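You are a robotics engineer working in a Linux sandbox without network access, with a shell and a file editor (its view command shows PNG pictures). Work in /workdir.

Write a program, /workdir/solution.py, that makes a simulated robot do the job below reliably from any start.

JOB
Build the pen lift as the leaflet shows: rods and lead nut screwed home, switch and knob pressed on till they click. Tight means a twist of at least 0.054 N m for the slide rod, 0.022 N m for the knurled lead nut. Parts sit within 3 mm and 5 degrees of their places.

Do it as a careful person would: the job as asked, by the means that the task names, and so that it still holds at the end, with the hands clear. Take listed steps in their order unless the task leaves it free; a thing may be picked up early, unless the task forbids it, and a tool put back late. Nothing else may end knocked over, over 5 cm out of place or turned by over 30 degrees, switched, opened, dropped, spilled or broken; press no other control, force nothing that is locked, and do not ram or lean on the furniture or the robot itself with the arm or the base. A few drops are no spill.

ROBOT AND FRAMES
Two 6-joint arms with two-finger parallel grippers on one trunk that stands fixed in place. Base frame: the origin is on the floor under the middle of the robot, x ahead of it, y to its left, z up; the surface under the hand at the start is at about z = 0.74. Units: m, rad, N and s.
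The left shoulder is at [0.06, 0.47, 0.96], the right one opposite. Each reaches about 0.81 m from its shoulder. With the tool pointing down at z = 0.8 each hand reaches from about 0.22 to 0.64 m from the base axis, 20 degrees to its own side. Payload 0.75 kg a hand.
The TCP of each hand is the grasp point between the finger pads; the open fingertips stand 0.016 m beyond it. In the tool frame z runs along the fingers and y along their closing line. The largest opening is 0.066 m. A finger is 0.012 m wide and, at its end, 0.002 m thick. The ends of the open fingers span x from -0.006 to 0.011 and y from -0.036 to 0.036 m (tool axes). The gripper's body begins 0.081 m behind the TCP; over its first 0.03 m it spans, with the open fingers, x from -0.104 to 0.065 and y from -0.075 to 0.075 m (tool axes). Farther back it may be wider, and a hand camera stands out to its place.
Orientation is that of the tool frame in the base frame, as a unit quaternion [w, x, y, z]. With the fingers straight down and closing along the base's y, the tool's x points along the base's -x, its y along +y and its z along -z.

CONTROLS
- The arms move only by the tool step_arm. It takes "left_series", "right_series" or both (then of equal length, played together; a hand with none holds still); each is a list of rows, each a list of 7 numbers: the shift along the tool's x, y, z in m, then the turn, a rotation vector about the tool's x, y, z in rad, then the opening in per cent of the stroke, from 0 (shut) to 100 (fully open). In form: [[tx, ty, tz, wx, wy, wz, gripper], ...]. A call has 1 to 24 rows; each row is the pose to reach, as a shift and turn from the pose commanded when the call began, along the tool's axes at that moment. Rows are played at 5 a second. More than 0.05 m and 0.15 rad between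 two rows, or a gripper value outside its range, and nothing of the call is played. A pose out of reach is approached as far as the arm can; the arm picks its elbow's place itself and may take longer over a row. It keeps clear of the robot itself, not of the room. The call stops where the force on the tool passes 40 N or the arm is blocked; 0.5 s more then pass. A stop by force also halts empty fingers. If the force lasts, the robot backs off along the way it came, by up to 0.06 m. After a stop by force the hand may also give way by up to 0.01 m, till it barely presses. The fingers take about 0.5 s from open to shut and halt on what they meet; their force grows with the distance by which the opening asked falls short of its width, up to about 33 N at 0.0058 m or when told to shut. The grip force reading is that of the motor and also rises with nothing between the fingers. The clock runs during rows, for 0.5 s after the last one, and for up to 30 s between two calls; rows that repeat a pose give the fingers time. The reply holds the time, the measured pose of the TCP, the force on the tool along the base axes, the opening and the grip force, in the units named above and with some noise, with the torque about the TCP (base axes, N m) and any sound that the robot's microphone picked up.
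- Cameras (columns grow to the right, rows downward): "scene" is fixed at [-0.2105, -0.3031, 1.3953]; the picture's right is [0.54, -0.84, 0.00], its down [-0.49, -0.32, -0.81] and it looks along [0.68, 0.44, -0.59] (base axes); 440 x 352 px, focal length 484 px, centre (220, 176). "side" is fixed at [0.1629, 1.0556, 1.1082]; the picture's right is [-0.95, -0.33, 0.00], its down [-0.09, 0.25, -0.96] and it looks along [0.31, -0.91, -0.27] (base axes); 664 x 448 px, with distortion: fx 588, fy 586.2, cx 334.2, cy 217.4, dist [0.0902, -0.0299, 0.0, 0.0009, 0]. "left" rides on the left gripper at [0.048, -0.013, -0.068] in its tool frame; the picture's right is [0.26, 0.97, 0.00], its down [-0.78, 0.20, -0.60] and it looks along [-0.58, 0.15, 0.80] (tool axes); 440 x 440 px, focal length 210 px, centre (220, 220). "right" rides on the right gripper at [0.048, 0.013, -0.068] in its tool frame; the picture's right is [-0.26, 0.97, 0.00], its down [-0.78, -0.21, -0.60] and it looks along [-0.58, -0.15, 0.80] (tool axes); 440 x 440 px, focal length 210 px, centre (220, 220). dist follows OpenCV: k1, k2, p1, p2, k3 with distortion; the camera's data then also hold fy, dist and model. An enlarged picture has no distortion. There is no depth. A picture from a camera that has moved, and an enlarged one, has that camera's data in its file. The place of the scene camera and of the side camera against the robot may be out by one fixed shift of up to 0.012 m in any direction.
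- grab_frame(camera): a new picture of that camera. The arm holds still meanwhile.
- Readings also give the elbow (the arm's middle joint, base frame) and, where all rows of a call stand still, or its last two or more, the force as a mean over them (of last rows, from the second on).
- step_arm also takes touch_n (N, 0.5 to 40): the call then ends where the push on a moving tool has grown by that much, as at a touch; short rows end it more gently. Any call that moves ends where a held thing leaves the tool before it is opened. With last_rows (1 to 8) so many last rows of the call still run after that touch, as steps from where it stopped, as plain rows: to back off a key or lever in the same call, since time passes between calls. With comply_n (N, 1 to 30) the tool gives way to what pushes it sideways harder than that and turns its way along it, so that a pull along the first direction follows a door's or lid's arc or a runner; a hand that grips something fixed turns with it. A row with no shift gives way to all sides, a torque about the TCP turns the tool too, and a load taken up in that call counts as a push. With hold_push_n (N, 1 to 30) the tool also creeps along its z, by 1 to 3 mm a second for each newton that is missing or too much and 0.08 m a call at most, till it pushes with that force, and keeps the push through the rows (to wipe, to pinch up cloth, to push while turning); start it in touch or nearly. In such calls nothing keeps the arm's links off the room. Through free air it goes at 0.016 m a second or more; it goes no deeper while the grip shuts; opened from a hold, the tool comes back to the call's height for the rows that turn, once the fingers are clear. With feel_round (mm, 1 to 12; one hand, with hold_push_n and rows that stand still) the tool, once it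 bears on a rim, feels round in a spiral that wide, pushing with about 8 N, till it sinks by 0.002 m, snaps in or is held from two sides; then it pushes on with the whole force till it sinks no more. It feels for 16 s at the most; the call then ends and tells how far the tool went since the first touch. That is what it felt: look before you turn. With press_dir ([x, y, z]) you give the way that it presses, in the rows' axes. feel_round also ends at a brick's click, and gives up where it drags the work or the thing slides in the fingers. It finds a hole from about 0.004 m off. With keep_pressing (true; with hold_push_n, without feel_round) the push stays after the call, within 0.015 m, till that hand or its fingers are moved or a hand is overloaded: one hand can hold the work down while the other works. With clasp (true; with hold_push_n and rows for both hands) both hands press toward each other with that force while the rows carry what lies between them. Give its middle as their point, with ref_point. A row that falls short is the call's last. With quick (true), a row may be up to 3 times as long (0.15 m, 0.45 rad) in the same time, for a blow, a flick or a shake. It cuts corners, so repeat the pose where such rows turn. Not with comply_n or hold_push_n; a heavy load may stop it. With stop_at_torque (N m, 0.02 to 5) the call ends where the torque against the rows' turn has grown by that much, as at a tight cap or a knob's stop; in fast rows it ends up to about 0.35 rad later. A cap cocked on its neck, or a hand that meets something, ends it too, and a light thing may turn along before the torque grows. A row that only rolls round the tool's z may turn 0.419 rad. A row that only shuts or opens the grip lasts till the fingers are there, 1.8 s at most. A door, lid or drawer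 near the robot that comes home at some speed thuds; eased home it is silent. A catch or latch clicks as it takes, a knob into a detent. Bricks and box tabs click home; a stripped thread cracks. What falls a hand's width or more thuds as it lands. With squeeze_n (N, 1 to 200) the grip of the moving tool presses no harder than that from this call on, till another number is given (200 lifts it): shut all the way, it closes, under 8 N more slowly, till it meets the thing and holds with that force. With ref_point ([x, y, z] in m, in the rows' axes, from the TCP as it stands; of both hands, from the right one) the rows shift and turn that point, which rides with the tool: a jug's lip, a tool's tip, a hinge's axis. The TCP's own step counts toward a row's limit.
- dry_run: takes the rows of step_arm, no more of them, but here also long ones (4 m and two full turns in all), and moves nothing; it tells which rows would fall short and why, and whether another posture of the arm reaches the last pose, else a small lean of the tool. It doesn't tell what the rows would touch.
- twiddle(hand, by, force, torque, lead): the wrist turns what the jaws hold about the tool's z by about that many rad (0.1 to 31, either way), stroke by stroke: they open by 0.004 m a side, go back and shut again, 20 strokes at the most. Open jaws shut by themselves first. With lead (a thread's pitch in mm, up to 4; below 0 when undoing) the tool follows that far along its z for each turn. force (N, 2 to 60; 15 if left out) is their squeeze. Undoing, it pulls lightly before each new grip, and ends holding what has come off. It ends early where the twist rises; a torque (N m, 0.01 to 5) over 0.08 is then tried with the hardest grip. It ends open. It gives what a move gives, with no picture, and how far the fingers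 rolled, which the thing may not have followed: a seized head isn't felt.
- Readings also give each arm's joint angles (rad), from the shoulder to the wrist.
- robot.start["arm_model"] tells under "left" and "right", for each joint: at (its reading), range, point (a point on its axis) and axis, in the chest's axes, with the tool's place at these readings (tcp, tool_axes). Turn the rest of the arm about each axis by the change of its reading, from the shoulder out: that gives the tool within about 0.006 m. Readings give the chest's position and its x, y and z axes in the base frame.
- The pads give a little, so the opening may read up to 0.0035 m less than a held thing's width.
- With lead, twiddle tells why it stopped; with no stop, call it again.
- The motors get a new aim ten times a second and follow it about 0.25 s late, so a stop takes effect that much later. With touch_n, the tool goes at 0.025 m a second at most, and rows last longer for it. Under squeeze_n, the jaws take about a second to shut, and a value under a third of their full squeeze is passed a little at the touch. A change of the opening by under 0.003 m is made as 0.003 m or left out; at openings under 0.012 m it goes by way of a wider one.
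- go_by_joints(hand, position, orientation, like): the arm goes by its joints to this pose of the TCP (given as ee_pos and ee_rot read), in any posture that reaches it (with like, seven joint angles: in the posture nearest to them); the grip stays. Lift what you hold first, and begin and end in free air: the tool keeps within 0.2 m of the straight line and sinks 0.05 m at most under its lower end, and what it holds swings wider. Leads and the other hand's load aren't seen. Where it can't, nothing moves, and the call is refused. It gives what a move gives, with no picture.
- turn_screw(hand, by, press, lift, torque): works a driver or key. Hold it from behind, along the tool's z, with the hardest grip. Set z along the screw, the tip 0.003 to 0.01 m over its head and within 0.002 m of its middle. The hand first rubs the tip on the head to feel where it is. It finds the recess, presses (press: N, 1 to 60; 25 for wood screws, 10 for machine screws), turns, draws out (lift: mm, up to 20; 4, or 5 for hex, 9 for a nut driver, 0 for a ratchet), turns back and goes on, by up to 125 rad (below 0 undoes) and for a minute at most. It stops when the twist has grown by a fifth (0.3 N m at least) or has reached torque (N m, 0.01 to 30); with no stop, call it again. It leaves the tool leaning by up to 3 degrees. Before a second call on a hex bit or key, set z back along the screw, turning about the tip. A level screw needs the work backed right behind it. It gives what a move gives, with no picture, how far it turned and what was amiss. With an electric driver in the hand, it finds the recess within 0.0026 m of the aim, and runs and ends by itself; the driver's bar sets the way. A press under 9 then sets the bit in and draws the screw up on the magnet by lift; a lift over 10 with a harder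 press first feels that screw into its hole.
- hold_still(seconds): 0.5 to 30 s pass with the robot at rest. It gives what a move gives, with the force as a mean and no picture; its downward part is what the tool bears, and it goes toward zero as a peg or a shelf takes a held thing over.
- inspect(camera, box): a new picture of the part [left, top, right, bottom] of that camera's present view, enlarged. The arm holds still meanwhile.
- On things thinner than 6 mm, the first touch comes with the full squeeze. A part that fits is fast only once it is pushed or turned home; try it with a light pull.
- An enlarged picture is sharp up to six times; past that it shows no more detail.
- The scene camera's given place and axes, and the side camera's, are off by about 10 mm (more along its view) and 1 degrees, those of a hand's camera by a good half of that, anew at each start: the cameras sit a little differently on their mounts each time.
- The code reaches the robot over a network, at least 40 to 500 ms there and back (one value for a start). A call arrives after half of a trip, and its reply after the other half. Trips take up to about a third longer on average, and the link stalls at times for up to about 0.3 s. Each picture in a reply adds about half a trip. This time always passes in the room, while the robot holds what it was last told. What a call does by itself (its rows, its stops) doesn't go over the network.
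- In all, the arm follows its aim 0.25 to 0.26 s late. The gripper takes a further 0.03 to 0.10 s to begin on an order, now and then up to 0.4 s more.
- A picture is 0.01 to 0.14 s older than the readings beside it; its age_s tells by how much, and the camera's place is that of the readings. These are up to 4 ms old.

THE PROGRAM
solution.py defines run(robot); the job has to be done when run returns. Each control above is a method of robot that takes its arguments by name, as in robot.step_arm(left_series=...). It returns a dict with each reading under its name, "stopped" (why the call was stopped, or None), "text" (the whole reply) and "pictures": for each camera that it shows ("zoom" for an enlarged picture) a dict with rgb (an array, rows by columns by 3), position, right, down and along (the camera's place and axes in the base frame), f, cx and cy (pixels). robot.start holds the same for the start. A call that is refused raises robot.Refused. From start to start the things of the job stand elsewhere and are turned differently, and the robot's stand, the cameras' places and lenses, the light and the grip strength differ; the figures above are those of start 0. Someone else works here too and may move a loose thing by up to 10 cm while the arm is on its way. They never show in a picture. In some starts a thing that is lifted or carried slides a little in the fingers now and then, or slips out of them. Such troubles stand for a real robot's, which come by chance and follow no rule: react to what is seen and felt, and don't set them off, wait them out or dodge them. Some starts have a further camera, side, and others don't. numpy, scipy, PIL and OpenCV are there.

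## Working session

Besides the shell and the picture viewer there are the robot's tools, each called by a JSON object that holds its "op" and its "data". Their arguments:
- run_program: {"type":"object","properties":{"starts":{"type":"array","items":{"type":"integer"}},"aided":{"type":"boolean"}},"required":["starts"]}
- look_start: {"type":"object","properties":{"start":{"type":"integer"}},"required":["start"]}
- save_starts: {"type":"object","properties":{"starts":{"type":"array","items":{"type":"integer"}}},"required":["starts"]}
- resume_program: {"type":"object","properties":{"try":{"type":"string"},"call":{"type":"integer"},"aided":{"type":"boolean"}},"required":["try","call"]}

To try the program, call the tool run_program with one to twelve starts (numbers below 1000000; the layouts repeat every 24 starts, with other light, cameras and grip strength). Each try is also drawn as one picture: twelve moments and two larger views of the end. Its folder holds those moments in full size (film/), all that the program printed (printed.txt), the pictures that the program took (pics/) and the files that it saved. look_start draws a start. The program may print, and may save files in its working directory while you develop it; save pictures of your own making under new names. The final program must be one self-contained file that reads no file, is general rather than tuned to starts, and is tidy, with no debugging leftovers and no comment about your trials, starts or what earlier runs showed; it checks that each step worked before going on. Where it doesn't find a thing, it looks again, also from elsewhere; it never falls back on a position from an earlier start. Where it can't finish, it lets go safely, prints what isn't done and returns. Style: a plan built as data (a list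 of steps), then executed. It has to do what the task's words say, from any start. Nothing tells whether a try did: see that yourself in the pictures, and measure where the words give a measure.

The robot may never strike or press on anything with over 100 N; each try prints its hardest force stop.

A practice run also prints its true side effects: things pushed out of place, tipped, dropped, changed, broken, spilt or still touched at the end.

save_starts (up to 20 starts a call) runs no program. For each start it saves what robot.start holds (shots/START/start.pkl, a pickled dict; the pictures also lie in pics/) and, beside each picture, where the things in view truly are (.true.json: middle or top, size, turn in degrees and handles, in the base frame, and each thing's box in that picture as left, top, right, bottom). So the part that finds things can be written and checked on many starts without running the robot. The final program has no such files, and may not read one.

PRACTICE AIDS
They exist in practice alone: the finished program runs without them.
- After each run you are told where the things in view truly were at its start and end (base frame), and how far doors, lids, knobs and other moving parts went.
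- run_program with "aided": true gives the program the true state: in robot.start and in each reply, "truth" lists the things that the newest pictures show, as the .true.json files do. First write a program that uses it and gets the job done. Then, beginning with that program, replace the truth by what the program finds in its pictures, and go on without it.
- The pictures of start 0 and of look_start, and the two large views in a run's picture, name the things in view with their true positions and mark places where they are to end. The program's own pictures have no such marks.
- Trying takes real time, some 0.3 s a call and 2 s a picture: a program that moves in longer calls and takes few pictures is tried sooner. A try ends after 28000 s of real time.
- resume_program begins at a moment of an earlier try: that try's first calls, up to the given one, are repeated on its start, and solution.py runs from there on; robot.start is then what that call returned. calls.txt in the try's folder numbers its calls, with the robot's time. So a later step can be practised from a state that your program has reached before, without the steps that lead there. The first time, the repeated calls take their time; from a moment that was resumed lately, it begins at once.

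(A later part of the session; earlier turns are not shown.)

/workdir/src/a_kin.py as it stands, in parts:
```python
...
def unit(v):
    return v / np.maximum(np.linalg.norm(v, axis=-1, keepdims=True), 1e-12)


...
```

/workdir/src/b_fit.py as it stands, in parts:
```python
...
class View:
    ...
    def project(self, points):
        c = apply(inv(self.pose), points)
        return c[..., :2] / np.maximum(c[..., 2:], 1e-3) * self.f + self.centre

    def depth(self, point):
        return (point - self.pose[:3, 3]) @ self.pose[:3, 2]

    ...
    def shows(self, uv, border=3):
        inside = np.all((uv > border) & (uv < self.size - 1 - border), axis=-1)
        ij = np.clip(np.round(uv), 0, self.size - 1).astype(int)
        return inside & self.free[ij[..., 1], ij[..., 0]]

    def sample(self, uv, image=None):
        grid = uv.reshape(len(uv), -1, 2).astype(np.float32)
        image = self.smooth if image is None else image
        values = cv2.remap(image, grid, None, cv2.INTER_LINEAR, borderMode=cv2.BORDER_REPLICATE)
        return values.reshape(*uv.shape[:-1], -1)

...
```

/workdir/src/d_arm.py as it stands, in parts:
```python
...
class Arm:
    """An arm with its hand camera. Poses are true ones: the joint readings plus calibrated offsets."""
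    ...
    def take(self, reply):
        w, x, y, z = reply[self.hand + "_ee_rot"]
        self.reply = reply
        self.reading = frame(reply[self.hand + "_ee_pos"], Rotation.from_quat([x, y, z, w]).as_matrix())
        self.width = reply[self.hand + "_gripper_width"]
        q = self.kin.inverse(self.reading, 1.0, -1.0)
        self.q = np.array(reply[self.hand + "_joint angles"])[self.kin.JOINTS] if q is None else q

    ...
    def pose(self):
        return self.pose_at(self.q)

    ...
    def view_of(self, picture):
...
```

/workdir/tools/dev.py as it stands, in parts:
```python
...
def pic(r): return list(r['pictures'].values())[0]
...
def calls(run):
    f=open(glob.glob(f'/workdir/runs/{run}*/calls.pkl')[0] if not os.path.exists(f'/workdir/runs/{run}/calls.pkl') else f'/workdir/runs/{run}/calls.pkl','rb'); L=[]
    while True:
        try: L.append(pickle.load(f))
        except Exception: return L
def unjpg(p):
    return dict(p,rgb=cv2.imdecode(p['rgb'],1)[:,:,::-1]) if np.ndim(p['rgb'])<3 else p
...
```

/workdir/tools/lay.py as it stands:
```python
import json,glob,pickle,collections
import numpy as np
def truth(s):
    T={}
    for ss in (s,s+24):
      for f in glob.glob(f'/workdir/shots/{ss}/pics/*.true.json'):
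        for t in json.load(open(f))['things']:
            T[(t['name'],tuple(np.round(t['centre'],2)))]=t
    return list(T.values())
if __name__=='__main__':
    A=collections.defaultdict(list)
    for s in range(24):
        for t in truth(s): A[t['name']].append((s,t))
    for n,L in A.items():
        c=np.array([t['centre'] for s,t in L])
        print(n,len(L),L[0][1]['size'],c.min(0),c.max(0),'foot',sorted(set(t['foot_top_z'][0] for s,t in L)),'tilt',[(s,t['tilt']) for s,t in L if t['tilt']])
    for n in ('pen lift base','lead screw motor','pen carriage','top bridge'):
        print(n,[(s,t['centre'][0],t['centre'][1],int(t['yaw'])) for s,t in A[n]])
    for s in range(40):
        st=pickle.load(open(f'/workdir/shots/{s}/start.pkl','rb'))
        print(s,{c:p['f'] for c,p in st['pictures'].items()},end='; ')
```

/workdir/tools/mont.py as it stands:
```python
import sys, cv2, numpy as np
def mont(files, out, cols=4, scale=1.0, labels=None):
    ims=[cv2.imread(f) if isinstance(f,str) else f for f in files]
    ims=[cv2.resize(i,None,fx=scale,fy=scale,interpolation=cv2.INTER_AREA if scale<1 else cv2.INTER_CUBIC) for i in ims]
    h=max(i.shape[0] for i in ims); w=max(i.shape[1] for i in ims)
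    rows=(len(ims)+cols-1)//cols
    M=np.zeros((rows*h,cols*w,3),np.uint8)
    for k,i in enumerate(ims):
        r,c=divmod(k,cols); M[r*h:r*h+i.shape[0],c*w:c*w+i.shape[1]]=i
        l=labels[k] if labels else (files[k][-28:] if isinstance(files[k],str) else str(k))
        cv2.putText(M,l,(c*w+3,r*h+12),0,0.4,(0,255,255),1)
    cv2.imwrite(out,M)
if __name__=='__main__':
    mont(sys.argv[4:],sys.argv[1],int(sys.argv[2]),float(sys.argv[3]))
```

{"op": "run_program", "data": {"starts": [0,1,2,3,4,5,6,7,8,9,10,11], "aided": true}}

```text
start 0: the program ran to its end; ended at 86 s after 53 calls; force stops 0; side effects: none; picture: runs/013_start0/film.png
truly, at the start (base frame, m): pen lift base middle [0.507, 0.233, 0.755], turned -102.0 degrees; lead screw motor middle [0.67, 0.546, 0.817], turned -27.0 degrees; pen carriage middle [0.373, 0.44, 0.759], turned -90.0 degrees; stop sleeve middle [0.504, 0.496, 0.766], turned -147.0 degrees; linear bearing middle [0.298, -0.144, 0.754], turned -13.0 degrees; rubber bumper middle [0.47, 0.058, 0.754], turned -90.0 degrees; stop sleeve middle [0.443, 0.473, 0.766], turned -90.0 degrees; linear bearing middle [0.409, -0.076, 0.763], turned 63.0 degrees; rubber bumper middle [0.47, 0.0, 0.754], turned -90.0 degrees; top bridge middle [0.406, 0.055, 0.763], turned -153.0 degrees; red-sealed bearing middle [0.47, -0.056, 0.758], turned -90.0 degrees; plotter pen middle [0.447, 0.386, 0.803], turned -90.0 degrees; copper pen weight middle [0.609, 0.165, 0.747], turned -172.0 degrees; slide rod middle [0.511, 0.453, 0.81], turned -90.0 degrees; slide rod middle [0.511, 0.388, 0.81], turned -90.0 degrees; knurled lead nut middle [0.272, -0.073, 0.748], turned 53.0 degrees
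truly, at the end (base frame, m): pen lift base middle [0.507, 0.233, 0.755], turned -102.0 degrees; lead screw motor middle [0.67, 0.546, 0.817], turned -27.0 degrees; pen carriage middle [0.373, 0.44, 0.759], turned -90.0 degrees; stop sleeve middle [0.504, 0.496, 0.766], turned -147.0 degrees; linear bearing middle [0.298, -0.144, 0.754], turned -13.0 degrees; rubber bumper middle [0.47, 0.058, 0.754], turned -90.0 degrees; stop sleeve middle [0.443, 0.473, 0.766], turned -90.0 degrees; linear bearing middle [0.409, -0.076, 0.763], turned 63.0 degrees; rubber bumper middle [0.47, 0.0, 0.754], turned -90.0 degrees; top bridge middle [0.406, 0.055, 0.763], turned -153.0 degrees; red-sealed bearing middle [0.47, -0.056, 0.758], turned -90.0 degrees; plotter pen middle [0.447, 0.386, 0.803], turned -90.0 degrees; copper pen weight middle [0.609, 0.165, 0.747], turned -172.0 degrees; slide rod middle [0.511, 0.453, 0.81], turned -90.0 degrees; slide rod middle [0.511, 0.388, 0.81], turned -90.0 degrees; knurled lead nut middle [0.272, -0.073, 0.748], turned 53.0 degrees

start 1: the program ran to its end; ended at 73 s after 53 calls; force stops 0; side effects: none; picture: runs/013_start1/film.png
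truly, at the start (base frame, m): pen lift base middle [0.424, 0.192, 0.755], turned -86.0 degrees; lead screw motor middle [0.658, 0.515, 0.817], turned 16.0 degrees; pen carriage middle [0.327, 0.399, 0.759], turned -92.0 degrees; stop sleeve middle [0.527, 0.448, 0.757], turned -16.0 degrees; linear bearing middle [0.451, 0.07, 0.754], turned 110.0 degrees; rubber bumper middle [0.557, 0.237, 0.745], turned -101.0 degrees; stop sleeve middle [0.398, 0.43, 0.766], turned -92.0 degrees; linear bearing middle [0.328, -0.16, 0.763], turned -135.0 degrees; rubber bumper middle [0.42, -0.05, 0.754], turned -90.0 degrees; top bridge middle [0.388, -0.227, 0.746], turned -174.0 degrees; red-sealed bearing middle [0.42, -0.106, 0.758], turned -90.0 degrees; plotter pen middle [0.399, 0.342, 0.803], turned -92.0 degrees; copper pen weight middle [0.57, -0.116, 0.747], turned 139.0 degrees; slide rod middle [0.466, 0.407, 0.81], turned -92.0 degrees; slide rod middle [0.463, 0.342, 0.81], turned -92.0 degrees; knurled lead nut middle [0.31, -0.05, 0.757], turned -76.0 degrees
truly, at the end (base frame, m): pen lift base middle [0.424, 0.192, 0.755], turned -86.0 degrees; lead screw motor middle [0.658, 0.515, 0.817], turned 16.0 degrees; pen carriage middle [0.327, 0.399, 0.759], turned -92.0 degrees; stop sleeve middle [0.527, 0.448, 0.757], turned -16.0 degrees; linear bearing middle [0.451, 0.07, 0.754], turned 110.0 degrees; rubber bumper middle [0.557, 0.237, 0.745], turned -101.0 degrees; stop sleeve middle [0.398, 0.43, 0.766], turned -92.0 degrees; linear bearing middle [0.328, -0.16, 0.763], turned -135.0 degrees; rubber bumper middle [0.42, -0.05, 0.754], turned -90.0 degrees; top bridge middle [0.388, -0.227, 0.746], turned -174.0 degrees; red-sealed bearing middle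 [0.42, -0.106, 0.758], turned -90.0 degrees; plotter pen middle [0.399, 0.342, 0.803], turned -92.0 degrees; copper pen weight middle [0.57, -0.116, 0.747], turned 139.0 degrees; slide rod middle [0.466, 0.407, 0.81], turned -92.0 degrees; slide rod middle [0.463, 0.342, 0.81], turned -92.0 degrees; knurled lead nut middle [0.31, -0.05, 0.757], turned -76.0 degrees

start 2: the program ran to its end; ended at 74 s after 53 calls; force stops 0; side effects: none; picture: runs/013_start2/film.png
truly, at the start (base frame, m): pen lift base middle [0.529, 0.044, 0.755], turned -92.0 degrees; lead screw motor middle [0.463, 0.475, 0.817], turned 111.0 degrees; pen carriage middle [0.428, 0.281, 0.759], turned -95.0 degrees; stop sleeve middle [0.57, 0.312, 0.766], turned -82.0 degrees; linear bearing middle [0.32, -0.024, 0.754], turned -57.0 degrees; rubber bumper middle [0.59, -0.136, 0.754], turned 101.0 degrees; stop sleeve middle [0.502, 0.307, 0.766], turned -95.0 degrees; linear bearing middle [0.698, -0.215, 0.754], turned 129.0 degrees; rubber bumper middle [0.52, -0.15, 0.754], turned -90.0 degrees; top bridge middle [0.631, 0.04, 0.746], turned -90.0 degrees; red-sealed bearing middle [0.52, -0.206, 0.758], turned -90.0 degrees; plotter pen middle [0.498, 0.22, 0.803], turned -95.0 degrees; copper pen weight middle [0.393, -0.137, 0.756], turned -7.0 degrees; slide rod middle [0.567, 0.281, 0.81], turned -95.0 degrees; slide rod middle [0.562, 0.216, 0.81], turned -95.0 degrees; knurled lead nut middle [0.534, -0.345, 0.748], turned 151.0 degrees
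truly, at the end (base frame, m): pen lift base middle [0.529, 0.044, 0.755], turned -92.0 degrees; lead screw motor middle [0.463, 0.475, 0.817], turned 111.0 degrees; pen carriage middle [0.428, 0.281, 0.759], turned -95.0 degrees; stop sleeve middle [0.57, 0.312, 0.766], turned -82.0 degrees; linear bearing middle [0.32, -0.024, 0.754], turned -57.0 degrees; rubber bumper middle [0.59, -0.136, 0.754], turned 101.0 degrees; stop sleeve middle [0.502, 0.307, 0.766], turned -95.0 degrees; linear bearing middle [0.698, -0.215, 0.754], turned 129.0 degrees; rubber bumper middle [0.52, -0.15, 0.754], turned -90.0 degrees; top bridge middle [0.631, 0.04, 0.746], turned -90.0 degrees; red-sealed bearing middle [0.52, -0.206, 0.758], turned -90.0 degrees; plotter pen middle [0.498, 0.22, 0.803], turned -95.0 degrees; copper pen weight middle [0.393, -0.137, 0.756], turned -7.0 degrees; slide rod middle [0.567, 0.281, 0.81], turned -95.0 degrees; slide rod middle [0.562, 0.216, 0.81], turned -95.0 degrees; knurled lead nut middle [0.534, -0.345, 0.748], turned 151.0 degrees

start 3: the program ran to its end; ended at 70 s after 53 calls; force stops 0; side effects: none; picture: runs/013_start3/film.png
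truly, at the start (base frame, m): pen lift base middle [0.472, 0.175, 0.755], turned -123.0 degrees; lead screw motor middle [0.375, 0.579, 0.817], turned 88.0 degrees; pen carriage middle [0.379, 0.468, 0.759], turned -87.0 degrees; stop sleeve middle [0.365, 0.371, 0.766], turned 63.0 degrees; linear bearing middle [0.331, -0.256, 0.754], turned 1.0 degrees; rubber bumper middle [0.646, -0.144, 0.745], turned 26.0 degrees; stop sleeve middle [0.461, 0.421, 0.766], turned -90.0 degrees; linear bearing middle [0.302, 0.085, 0.754], turned 153.0 degrees; rubber bumper middle [0.47, -0.05, 0.754], turned -90.0 degrees; top bridge middle [0.377, -0.08, 0.763], turned 92.0 degrees; red-sealed bearing middle [0.47, -0.106, 0.758], turned -90.0 degrees; plotter pen middle [0.465, 0.334, 0.803], turned -90.0 degrees; copper pen weight middle [0.548, 0.03, 0.756], turned -21.0 degrees; slide rod middle [0.529, 0.401, 0.81], turned -90.0 degrees; slide rod middle [0.529, 0.336, 0.81], turned -90.0 degrees; knurled lead nut middle [0.539, -0.251, 0.748], turned 86.0 degrees
truly, at the end (base frame, m): pen lift base middle [0.472, 0.175, 0.755], turned -123.0 degrees; lead screw motor middle [0.375, 0.579, 0.817], turned 88.0 degrees; pen carriage middle [0.379, 0.468, 0.759], turned -87.0 degrees; stop sleeve middle [0.365, 0.371, 0.766], turned 63.0 degrees; linear bearing middle [0.331, -0.256, 0.754], turned 1.0 degrees; rubber bumper middle [0.646, -0.144, 0.745], turned 26.0 degrees; stop sleeve middle [0.461, 0.421, 0.766], turned -90.0 degrees; linear bearing middle [0.302, 0.085, 0.754], turned 153.0 degrees; rubber bumper middle [0.47, -0.05, 0.754], turned -90.0 degrees; top bridge middle [0.377, -0.08, 0.763], turned 92.0 degrees; red-sealed bearing middle [0.47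, -0.106, 0.758], turned -90.0 degrees; plotter pen middle [0.465, 0.334, 0.803], turned -90.0 degrees; copper pen weight middle [0.548, 0.03, 0.756], turned -21.0 degrees; slide rod middle [0.529, 0.401, 0.81], turned -90.0 degrees; slide rod middle [0.529, 0.336, 0.81], turned -90.0 degrees; knurled lead nut middle [0.539, -0.251, 0.748], turned 86.0 degrees

start 4: the program ran to its end; ended at 86 s after 53 calls; force stops 0; side effects: none; picture: runs/013_start4/film.png
truly, at the start (base frame, m): pen lift base middle [0.512, 0.207, 0.755], turned -88.0 degrees; lead screw motor middle [0.465, 0.615, 0.817], turned -58.0 degrees; pen carriage middle [0.37, 0.434, 0.759], turned -92.0 degrees; stop sleeve middle [0.602, 0.421, 0.757], turned 72.0 degrees; linear bearing middle [0.301, -0.168, 0.754], turned -131.0 degrees; rubber bumper middle [0.604, -0.002, 0.745], turned -7.0 degrees; stop sleeve middle [0.441, 0.465, 0.766], turned -92.0 degrees; linear bearing middle [0.306, 0.154, 0.754], turned -172.0 degrees; rubber bumper middle [0.47, 0.0, 0.754], turned -90.0 degrees; top bridge middle [0.405, 0.07, 0.76], turned -90.0 degrees; red-sealed bearing middle [0.47, -0.056, 0.758], turned -90.0 degrees; plotter pen middle [0.443, 0.378, 0.803], turned -92.0 degrees; copper pen weight middle [0.342, -0.081, 0.756], turned -7.0 degrees; slide rod middle [0.509, 0.443, 0.81], turned -92.0 degrees; slide rod middle [0.507, 0.378, 0.81], turned -92.0 degrees; knurled lead nut middle [0.621, -0.151, 0.748], turned 65.0 degrees
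truly, at the end (base frame, m): pen lift base middle [0.512, 0.207, 0.755], turned -88.0 degrees; lead screw motor middle [0.465, 0.615, 0.817], turned -58.0 degrees; pen carriage middle [0.37, 0.434, 0.759], turned -92.0 degrees; stop sleeve middle [0.602, 0.421, 0.757], turned 72.0 degrees; linear bearing middle [0.301, -0.168, 0.754], turned -131.0 degrees; rubber bumper middle [0.604, -0.002, 0.745], turned -7.0 degrees; stop sleeve middle [0.441, 0.465, 0.766], turned -92.0 degrees; linear bearing middle [0.306, 0.154, 0.754], turned -172.0 degrees; rubber bumper middle [0.47, 0.0, 0.754], turned -90.0 degrees; top bridge middle [0.405, 0.07, 0.76], turned -90.0 degrees; red-sealed bearing middle [0.47, -0.056, 0.758], turned -90.0 degrees; plotter pen middle [0.443, 0.378, 0.803], turned -92.0 degrees; copper pen weight middle [0.342, -0.081, 0.756], turned -7.0 degrees; slide rod middle [0.509, 0.443, 0.81], turned -92.0 degrees; slide rod middle [0.507, 0.378, 0.81], turned -92.0 degrees; knurled lead nut middle [0.621, -0.151, 0.748], turned 65.0 degrees

start 5: the program ran to its end; ended at 68 s after 53 calls; force stops 0; side effects: none; picture: runs/013_start5/film.png
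truly, at the start (base frame, m): pen lift base middle [0.465, 0.105, 0.755], turned -95.0 degrees; lead screw motor middle [0.548, 0.148, 0.761], turned 95.0 degrees; pen carriage middle [0.379, 0.435, 0.759], turned 104.0 degrees; stop sleeve middle [0.629, 0.292, 0.757], turned 89.0 degrees; linear bearing middle [0.298, 0.12, 0.754], turned 76.0 degrees; rubber bumper middle [0.553, -0.166, 0.751], turned 157.0 degrees; stop sleeve middle [0.458, 0.375, 0.766], turned -90.0 degrees; linear bearing middle [0.48, -0.292, 0.754], turned 129.0 degrees; rubber bumper middle [0.462, -0.109, 0.754], turned -94.0 degrees; top bridge middle [0.43, -0.079, 0.764], turned 136.0 degrees; red-sealed bearing middle [0.458, -0.165, 0.758], turned -95.0 degrees; plotter pen middle [0.462, 0.288, 0.803], turned -90.0 degrees; copper pen weight middle [0.362, -0.241, 0.752], turned -3.0 degrees; slide rod middle [0.526, 0.355, 0.81], turned -90.0 degrees; slide rod middle [0.526, 0.29, 0.81], turned -90.0 degrees; knurled lead nut middle [0.559, 0.105, 0.748], turned -171.0 degrees
truly, at the end (base frame, m): pen lift base middle [0.465, 0.105, 0.755], turned -95.0 degrees; lead screw motor middle [0.548, 0.148, 0.761], turned 95.0 degrees; pen carriage middle [0.379, 0.435, 0.759], turned 104.0 degrees; stop sleeve middle [0.629, 0.292, 0.757], turned 89.0 degrees; linear bearing middle [0.298, 0.12, 0.754], turned 76.0 degrees; rubber bumper middle [0.553, -0.166, 0.751], turned 157.0 degrees; stop sleeve middle [0.458, 0.375, 0.766], turned -90.0 degrees; linear bearing middle [0.48, -0.292, 0.754], turned 129.0 degrees; rubber bumper middle [0.462, -0.109, 0.754], turned -94.0 degrees; top bridge middle [0.43, -0.079, 0.764], turned 136.0 degrees; red-sealed bearing middle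 [0.458, -0.165, 0.758], turned -95.0 degrees; plotter pen middle [0.462, 0.288, 0.803], turned -90.0 degrees; copper pen weight middle [0.362, -0.241, 0.752], turned -3.0 degrees; slide rod middle [0.526, 0.355, 0.81], turned -90.0 degrees; slide rod middle [0.526, 0.29, 0.81], turned -90.0 degrees; knurled lead nut middle [0.559, 0.105, 0.748], turned -171.0 degrees

start 6: the program ran to its end; ended at 72 s after 53 calls; force stops 0; side effects: none; picture: runs/013_start6/film.png
truly, at the start (base frame, m): pen lift base middle [0.444, 0.182, 0.755], turned -92.0 degrees; lead screw motor middle [0.536, 0.533, 0.817], turned 151.0 degrees; pen carriage middle [0.302, 0.412, 0.759], turned -99.0 degrees; stop sleeve middle [0.62, 0.439, 0.757], turned -146.0 degrees; linear bearing middle [0.581, -0.152, 0.754], turned 133.0 degrees; rubber bumper middle [0.418, 0.065, 0.745], turned 99.0 degrees; stop sleeve middle [0.377, 0.433, 0.766], turned -99.0 degrees; linear bearing middle [0.499, 0.056, 0.754], turned -163.0 degrees; rubber bumper middle [0.42, -0.05, 0.754], turned -90.0 degrees; top bridge middle [0.404, -0.028, 0.764], turned 151.0 degrees; red-sealed bearing middle [0.42, -0.106, 0.758], turned -90.0 degrees; plotter pen middle [0.367, 0.346, 0.803], turned -99.0 degrees; copper pen weight middle [0.347, -0.26, 0.747], turned 163.0 degrees; slide rod middle [0.441, 0.402, 0.81], turned -99.0 degrees; slide rod middle [0.431, 0.338, 0.81], turned -99.0 degrees; knurled lead nut middle [0.299, -0.134, 0.757], turned -165.0 degrees
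truly, at the end (base frame, m): pen lift base middle [0.444, 0.182, 0.755], turned -92.0 degrees; lead screw motor middle [0.536, 0.533, 0.817], turned 151.0 degrees; pen carriage middle [0.302, 0.412, 0.759], turned -99.0 degrees; stop sleeve middle [0.62, 0.439, 0.757], turned -146.0 degrees; linear bearing middle [0.581, -0.152, 0.754], turned 133.0 degrees; rubber bumper middle [0.418, 0.065, 0.745], turned 99.0 degrees; stop sleeve middle [0.377, 0.433, 0.766], turned -99.0 degrees; linear bearing middle [0.499, 0.056, 0.754], turned -163.0 degrees; rubber bumper middle [0.42, -0.05, 0.754], turned -90.0 degrees; top bridge middle [0.404, -0.028, 0.764], turned 151.0 degrees; red-sealed bearing middle [0.42, -0.106, 0.758], turned -90.0 degrees; plotter pen middle [0.367, 0.346, 0.803], turned -99.0 degrees; copper pen weight middle [0.347, -0.26, 0.747], turned 163.0 degrees; slide rod middle [0.441, 0.402, 0.81], turned -99.0 degrees; slide rod middle [0.431, 0.338, 0.81], turned -99.0 degrees; knurled lead nut middle [0.299, -0.134, 0.757], turned -165.0 degrees

start 7: the program ran to its end; ended at 89 s after 53 calls; force stops 0; side effects: none; picture: runs/013_start7/film.png
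truly, at the start (base frame, m): pen lift base middle [0.49, 0.181, 0.755], turned -83.0 degrees; lead screw motor middle [0.604, 0.54, 0.817], turned -116.0 degrees; pen carriage middle [0.362, 0.417, 0.759], turned 73.0 degrees; stop sleeve middle [0.596, 0.231, 0.757], turned -43.0 degrees; linear bearing middle [0.558, -0.062, 0.763], turned -101.0 degrees; rubber bumper middle [0.59, 0.026, 0.745], turned 101.0 degrees; stop sleeve middle [0.437, 0.427, 0.766], turned -91.0 degrees; linear bearing middle [0.599, 0.089, 0.754], turned 109.0 degrees; rubber bumper middle [0.47, -0.05, 0.754], turned -90.0 degrees; top bridge middle [0.386, 0.01, 0.762], turned 113.0 degrees; red-sealed bearing middle [0.47, -0.106, 0.758], turned -90.0 degrees; plotter pen middle [0.44, 0.34, 0.803], turned -91.0 degrees; copper pen weight middle [0.659, -0.169, 0.747], turned -77.0 degrees; slide rod middle [0.505, 0.406, 0.81], turned -91.0 degrees; slide rod middle [0.504, 0.341, 0.81], turned -91.0 degrees; knurled lead nut middle [0.617, -0.12, 0.748], turned -111.0 degrees
truly, at the end (base frame, m): pen lift base middle [0.49, 0.181, 0.755], turned -83.0 degrees; lead screw motor middle [0.604, 0.54, 0.817], turned -116.0 degrees; pen carriage middle [0.362, 0.417, 0.759], turned 73.0 degrees; stop sleeve middle [0.596, 0.231, 0.757], turned -43.0 degrees; linear bearing middle [0.558, -0.062, 0.763], turned -101.0 degrees; rubber bumper middle [0.59, 0.026, 0.745], turned 101.0 degrees; stop sleeve middle [0.437, 0.427, 0.766], turned -91.0 degrees; linear bearing middle [0.599, 0.089, 0.754], turned 109.0 degrees; rubber bumper middle [0.47, -0.05, 0.754], turned -90.0 degrees; top bridge middle [0.386, 0.01, 0.762], turned 113.0 degrees; red-sealed bearing middle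 [0.47, -0.106, 0.758], turned -90.0 degrees; plotter pen middle [0.44, 0.34, 0.803], turned -91.0 degrees; copper pen weight middle [0.659, -0.169, 0.747], turned -77.0 degrees; slide rod middle [0.505, 0.406, 0.81], turned -91.0 degrees; slide rod middle [0.504, 0.341, 0.81], turned -91.0 degrees; knurled lead nut middle [0.617, -0.12, 0.748], turned -111.0 degrees

start 8: the program ran to its end; ended at 70 s after 53 calls; force stops 0; side effects: none; picture: runs/013_start8/film.png
truly, at the start (base frame, m): pen lift base middle [0.474, 0.241, 0.755], turned -87.0 degrees; lead screw motor middle [0.652, 0.543, 0.817], turned 115.0 degrees; pen carriage middle [0.34, 0.505, 0.759], turned -85.0 degrees; stop sleeve middle [0.579, 0.504, 0.757], turned -21.0 degrees; linear bearing middle [0.306, 0.239, 0.754], turned 178.0 degrees; rubber bumper middle [0.511, -0.024, 0.754], turned 114.0 degrees; stop sleeve middle [0.428, 0.472, 0.766], turned -90.0 degrees; linear bearing middle [0.566, 0.334, 0.754], turned 36.0 degrees; rubber bumper middle [0.47, 0.0, 0.754], turned -90.0 degrees; top bridge middle [0.365, 0.012, 0.762], turned -77.0 degrees; red-sealed bearing middle [0.47, -0.056, 0.758], turned -90.0 degrees; plotter pen middle [0.433, 0.385, 0.803], turned -90.0 degrees; copper pen weight middle [0.295, -0.085, 0.747], turned 172.0 degrees; slide rod middle [0.496, 0.452, 0.81], turned -90.0 degrees; slide rod middle [0.497, 0.387, 0.81], turned -90.0 degrees; knurled lead nut middle [0.344, -0.21, 0.748], turned -152.0 degrees
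truly, at the end (base frame, m): pen lift base middle [0.474, 0.241, 0.755], turned -87.0 degrees; lead screw motor middle [0.652, 0.543, 0.817], turned 115.0 degrees; pen carriage middle [0.34, 0.505, 0.759], turned -85.0 degrees; stop sleeve middle [0.579, 0.504, 0.757], turned -21.0 degrees; linear bearing middle [0.306, 0.239, 0.754], turned 178.0 degrees; rubber bumper middle [0.511, -0.024, 0.754], turned 114.0 degrees; stop sleeve middle [0.428, 0.472, 0.766], turned -90.0 degrees; linear bearing middle [0.566, 0.334, 0.754], turned 36.0 degrees; rubber bumper middle [0.47, 0.0, 0.754], turned -90.0 degrees; top bridge middle [0.365, 0.012, 0.762], turned -77.0 degrees; red-sealed bearing middle [0.47, -0.056, 0.758], turned -90.0 degrees; plotter pen middle [0.433, 0.385, 0.803], turned -90.0 degrees; copper pen weight middle [0.295, -0.085, 0.747], turned 172.0 degrees; slide rod middle [0.496, 0.452, 0.81], turned -90.0 degrees; slide rod middle [0.497, 0.387, 0.81], turned -90.0 degrees; knurled lead nut middle [0.344, -0.21, 0.748], turned -152.0 degrees

start 9: the program ran to its end; ended at 68 s after 53 calls; force stops 0; side effects: none; picture: runs/013_start9/film.png
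truly, at the start (base frame, m): pen lift base middle [0.436, 0.076, 0.755], turned -88.0 degrees; lead screw motor middle [0.62, 0.348, 0.817], turned -149.0 degrees; pen carriage middle [0.337, 0.292, 0.759], turned -90.0 degrees; stop sleeve middle [0.563, 0.279, 0.757], turned -19.0 degrees; linear bearing middle [0.624, -0.225, 0.754], turned -15.0 degrees; rubber bumper middle [0.313, 0.168, 0.745], turned 30.0 degrees; stop sleeve middle [0.408, 0.325, 0.766], turned -90.0 degrees; linear bearing middle [0.588, -0.335, 0.754], turned -73.0 degrees; rubber bumper middle [0.42, -0.15, 0.754], turned -90.0 degrees; top bridge middle [0.372, -0.134, 0.759], turned -95.0 degrees; red-sealed bearing middle [0.42, -0.206, 0.758], turned -90.0 degrees; plotter pen middle [0.412, 0.238, 0.803], turned -90.0 degrees; copper pen weight middle [0.3, -0.104, 0.756], turned 110.0 degrees; slide rod middle [0.476, 0.305, 0.81], turned -90.0 degrees; slide rod middle [0.476, 0.24, 0.81], turned -90.0 degrees; knurled lead nut middle [0.433, -0.267, 0.757], turned -25.0 degrees
truly, at the end (base frame, m): pen lift base middle [0.436, 0.076, 0.755], turned -88.0 degrees; lead screw motor middle [0.62, 0.348, 0.817], turned -149.0 degrees; pen carriage middle [0.337, 0.292, 0.759], turned -90.0 degrees; stop sleeve middle [0.563, 0.279, 0.757], turned -19.0 degrees; linear bearing middle [0.624, -0.225, 0.754], turned -15.0 degrees; rubber bumper middle [0.313, 0.168, 0.745], turned 30.0 degrees; stop sleeve middle [0.408, 0.325, 0.766], turned -90.0 degrees; linear bearing middle [0.588, -0.335, 0.754], turned -73.0 degrees; rubber bumper middle [0.42, -0.15, 0.754], turned -90.0 degrees; top bridge middle [0.372, -0.134, 0.759], turned -95.0 degrees; red-sealed bearing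 middle [0.42, -0.206, 0.758], turned -90.0 degrees; plotter pen middle [0.412, 0.238, 0.803], turned -90.0 degrees; copper pen weight middle [0.3, -0.104, 0.756], turned 110.0 degrees; slide rod middle [0.476, 0.305, 0.81], turned -90.0 degrees; slide rod middle [0.476, 0.24, 0.81], turned -90.0 degrees; knurled lead nut middle [0.433, -0.267, 0.757], turned -25.0 degrees

start 10: the program ran to its end; ended at 74 s after 53 calls; force stops 0; side effects: none; picture: runs/013_start10/film.png
truly, at the start (base frame, m): pen lift base middle [0.475, 0.223, 0.755], turned -86.0 degrees; lead screw motor middle [0.447, 0.612, 0.817], turned 70.0 degrees; pen carriage middle [0.379, 0.429, 0.759], turned -90.0 degrees; stop sleeve middle [0.571, 0.593, 0.757], turned 179.0 degrees; linear bearing middle [0.584, -0.117, 0.749], turned -90.0 degrees; rubber bumper middle [0.588, 0.219, 0.745], turned 60.0 degrees; stop sleeve middle [0.45, 0.462, 0.766], turned -90.0 degrees; linear bearing middle [0.523, -0.099, 0.763], turned -3.0 degrees; rubber bumper middle [0.47, 0.0, 0.754], turned -90.0 degrees; top bridge middle [0.382, 0.072, 0.76], turned 90.0 degrees; red-sealed bearing middle [0.47, -0.056, 0.758], turned -90.0 degrees; plotter pen middle [0.453, 0.375, 0.803], turned -90.0 degrees; copper pen weight middle [0.353, -0.136, 0.754], turned -130.0 degrees; slide rod middle [0.517, 0.442, 0.81], turned -90.0 degrees; slide rod middle [0.517, 0.377, 0.81], turned -90.0 degrees; knurled lead nut middle [0.609, -0.166, 0.748], turned -13.0 degrees
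truly, at the end (base frame, m): pen lift base middle [0.475, 0.223, 0.755], turned -86.0 degrees; lead screw motor middle [0.447, 0.612, 0.817], turned 70.0 degrees; pen carriage middle [0.379, 0.429, 0.759], turned -90.0 degrees; stop sleeve middle [0.571, 0.593, 0.757], turned 179.0 degrees; linear bearing middle [0.584, -0.117, 0.749], turned -90.0 degrees; rubber bumper middle [0.588, 0.219, 0.745], turned 60.0 degrees; stop sleeve middle [0.45, 0.462, 0.766], turned -90.0 degrees; linear bearing middle [0.523, -0.099, 0.763], turned -3.0 degrees; rubber bumper middle [0.47, 0.0, 0.754], turned -90.0 degrees; top bridge middle [0.382, 0.072, 0.76], turned 90.0 degrees; red-sealed bearing middle [0.47, -0.056, 0.758], turned -90.0 degrees; plotter pen middle [0.453, 0.375, 0.803], turned -90.0 degrees; copper pen weight middle [0.353, -0.136, 0.754], turned -130.0 degrees; slide rod middle [0.517, 0.442, 0.81], turned -90.0 degrees; slide rod middle [0.517, 0.377, 0.81], turned -90.0 degrees; knurled lead nut middle [0.609, -0.166, 0.748], turned -13.0 degrees

start 11: the program ran to its end; ended at 76 s after 53 calls; force stops 0; side effects: none; picture: runs/013_start11/film.png
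truly, at the start (base frame, m): pen lift base middle [0.511, 0.135, 0.755], turned -103.0 degrees; lead screw motor middle [0.671, 0.481, 0.817], turned -134.0 degrees; pen carriage middle [0.369, 0.34, 0.759], turned -86.0 degrees; stop sleeve middle [0.331, 0.457, 0.766], turned -55.0 degrees; linear bearing middle [0.515, -0.132, 0.763], turned 125.0 degrees; rubber bumper middle [0.623, -0.056, 0.745], turned -82.0 degrees; stop sleeve middle [0.438, 0.378, 0.766], turned -86.0 degrees; linear bearing middle [0.54, 0.005, 0.754], turned 65.0 degrees; rubber bumper middle [0.47, -0.1, 0.754], turned -90.0 degrees; top bridge middle [0.406, -0.103, 0.763], turned 77.0 degrees; red-sealed bearing middle [0.47, -0.156, 0.758], turned -90.0 degrees; plotter pen middle [0.447, 0.291, 0.803], turned -86.0 degrees; copper pen weight middle [0.594, -0.17, 0.747], turned -1.0 degrees; slide rod middle [0.507, 0.362, 0.81], turned -86.0 degrees; slide rod middle [0.511, 0.297, 0.81], turned -86.0 degrees; knurled lead nut middle [0.592, -0.306, 0.748], turned -39.0 degrees
truly, at the end (base frame, m): pen lift base middle [0.511, 0.135, 0.755], turned -103.0 degrees; lead screw motor middle [0.671, 0.481, 0.817], turned -134.0 degrees; pen carriage middle [0.369, 0.34, 0.759], turned -86.0 degrees; stop sleeve middle [0.331, 0.457, 0.766], turned -55.0 degrees; linear bearing middle [0.515, -0.132, 0.763], turned 125.0 degrees; rubber bumper middle [0.623, -0.056, 0.745], turned -82.0 degrees; stop sleeve middle [0.438, 0.378, 0.766], turned -86.0 degrees; linear bearing middle [0.54, 0.005, 0.754], turned 65.0 degrees; rubber bumper middle [0.47, -0.1, 0.754], turned -90.0 degrees; top bridge middle [0.406, -0.103, 0.763], turned 77.0 degrees; red-sealed bearing middle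 [0.47, -0.156, 0.758], turned -90.0 degrees; plotter pen middle [0.447, 0.291, 0.803], turned -86.0 degrees; copper pen weight middle [0.594, -0.17, 0.747], turned -1.0 degrees; slide rod middle [0.507, 0.362, 0.81], turned -86.0 degrees; slide rod middle [0.511, 0.297, 0.81], turned -86.0 degrees; knurled lead nut middle [0.592, -0.306, 0.748], turned -39.0 degrees
```

```bash
cd /workdir && rm -f view/m.png; cat > tools/show.py <<'E'
# usage: show.py RUN cols scale idx...   (call indices; a:b ranges of pictures)
exec(open('/workdir/tools/dev.py').read())
L=calls(sys.argv[1]); I=[]
for a in sys.argv[4:]:
    if ':' in a: lo,hi=map(int,a.split(':')); I+=list(range(lo,min(hi,len(L))))
    elif a.isdigit(): I.append(int(a))
    else: I+=[i for i,c in enumerate(L) if c[0]==a or c[1]==a]
I=[i for i in I if L[i][3]['pictures']]
mont([unjpg(pic(L[i][3]))['rgb'][:,:,::-1].copy() for i in I],'view/m.png',int(sys.argv[2]),float(sys.argv[3]),['%d %s'%(i,L[i][1]) for i in I])
E
python3 tools/show.py 013_start5 6 0.6 grab_frame; ls -l --time-style=full-iso runs/013_*/calls.pkl runs/013_*/solution.py | awk '{print $7,$9}' | cut -c1-8,19- | paste -sd' '
```

```text
02:29:30 runs/013_start0/calls.pkl 02:28:13 runs/013_start0/solution.py 02:28:26 runs/013_start1/calls.pkl 02:26:59 runs/013_start1/solution.py 02:29:25 runs/013_start10/calls.pkl 02:28:15 runs/013_start10/solution.py 02:29:00 runs/013_start11/calls.pkl 02:27:39 runs/013_start11/solution.py 02:28:59 runs/013_start2/calls.pkl 02:27:38 runs/013_start2/solution.py 02:29:19 runs/013_start3/calls.pkl 02:28:09 runs/013_start3/solution.py 02:28:35 runs/013_start4/calls.pkl 02:27:02 runs/013_start4/solution.py 02:29:21 runs/013_start5/calls.pkl 02:28:14 runs/013_start5/solution.py 02:28:26 runs/013_start6/calls.pkl 02:27:02 runs/013_start6/solution.py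 02:28:35 runs/013_start7/calls.pkl 02:26:57 runs/013_start7/solution.py 02:28:49 runs/013_start8/calls.pkl 02:27:32 runs/013_start8/solution.py 02:28:51 runs/013_start9/calls.pkl 02:27:36 runs/013_start9/solution.py
```

View /workdir/view/m.png

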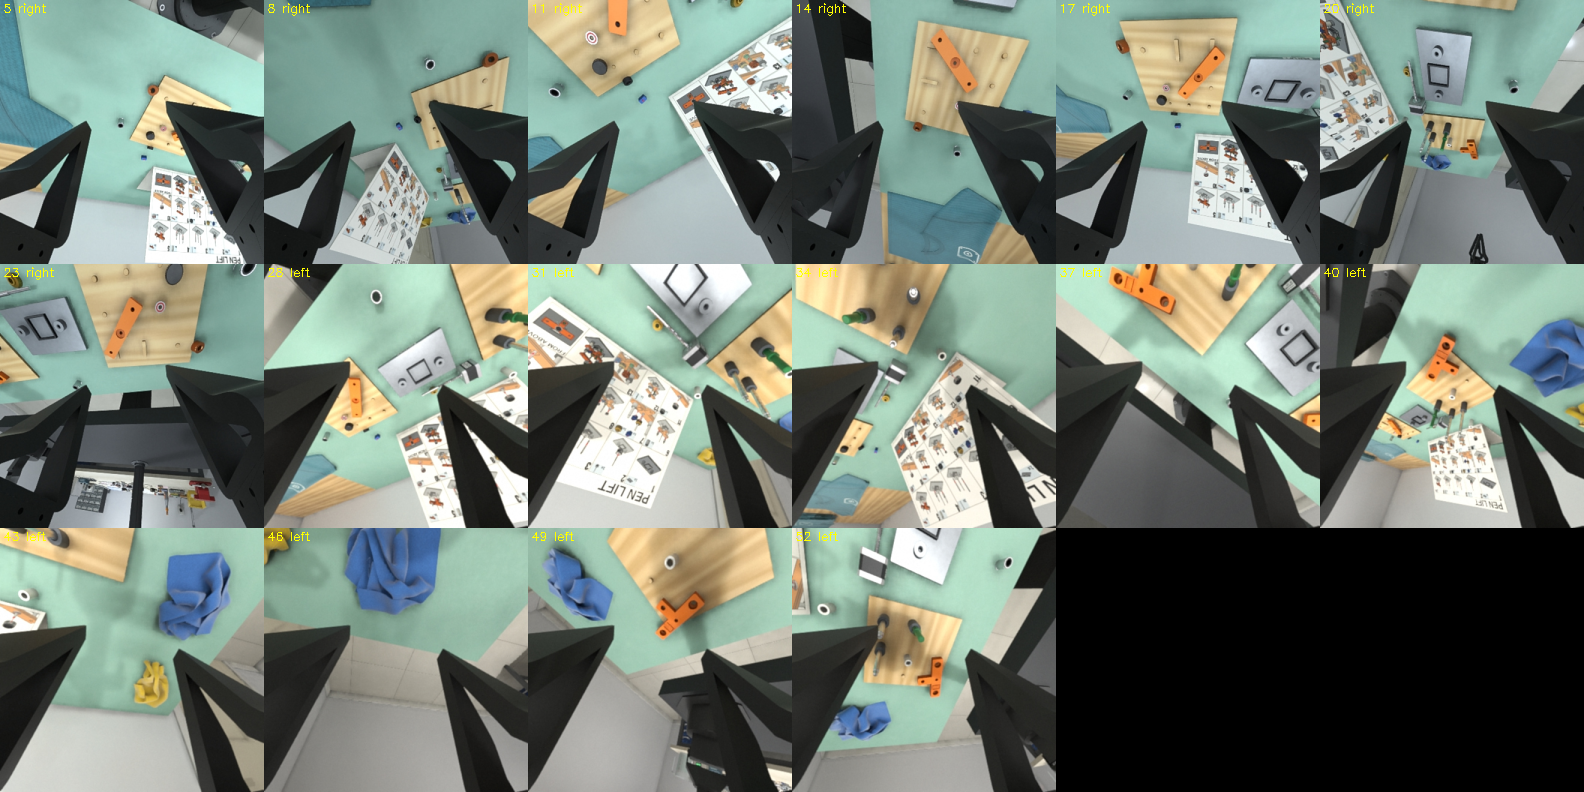

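```bash
cd /workdir && rm -f view/m.png; cat >> tools/dev.py <<'E'
NOM=dict(left=np.array([13,1,6,-47,-11,-5])*1e-3,right=np.array([-6,1.4,4.5,22,-3,15])*1e-3)
class Fake:
    def __init__(s,st): s.start=st
def replay(run,nominal=False,upto=None):
    """arms and hand views (with .index, .tag) of a recorded run"""
    L=calls(run)[:upto]; A={h:Arm(Fake(L[0][3]),h) for h in ('left','right')}; V=[]
    if nominal:
        for h in A: A[h].offsets=NOM[h].copy()
    for i,(n,t,kw,r) in enumerate(L):
        if n in('grab_frame','inspect'):
            if kw['camera'] in A: v=A[kw['camera']].view_of(unjpg(pic(r))); v.index,v.tag=i,t; V.append(v)
        else:
            for a in A.values(): a.take(r)
    return A,V,L
from lay import truth
E
cat > tools/t_col.py <<'E'
exec(open('/workdir/tools/dev.py').read())
ims=[]
for s in (0,2,5,7):
    A,V,L=replay(f'013_start{s}',True)
    X,Y=np.meshgrid(np.arange(.85,.2,-.002),np.arange(.8,-.55,-.002),indexing='ij'); P=np.stack([X,Y,0*X+.747],-1)
    S=[]
    for v in V:
        uv=v.project(P); ok=v.shows(uv)&(v.depth(P)>0.05)&(unit(P-v.pose[:3,3])[...,2]<-0.55)
        S.append(np.where(ok[...,None],v.sample(uv),np.nan))
    n=np.isfinite(np.array(S)[::2,...,0]).sum(0)
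    im=np.nan_to_num(np.nanmedian(S,0))[:,:,::-1].astype(np.uint8); im[(n<2)&((np.indices(n.shape).sum(0))%4==0)]=(0,0,255); ims.append(im)
mont(ims,'view/m.png',2,1.0)
E
python3 tools/t_col.py 2>&1 | grep -v -i warn
```

```text
  im=np.nan_to_num(np.nanmedian(S,0))[:,:,::-1].astype(np.uint8); im[(n<2)&((np.indices(n.shape).sum(0))%4==0)]=(0,0,255); ims.append(im)
```

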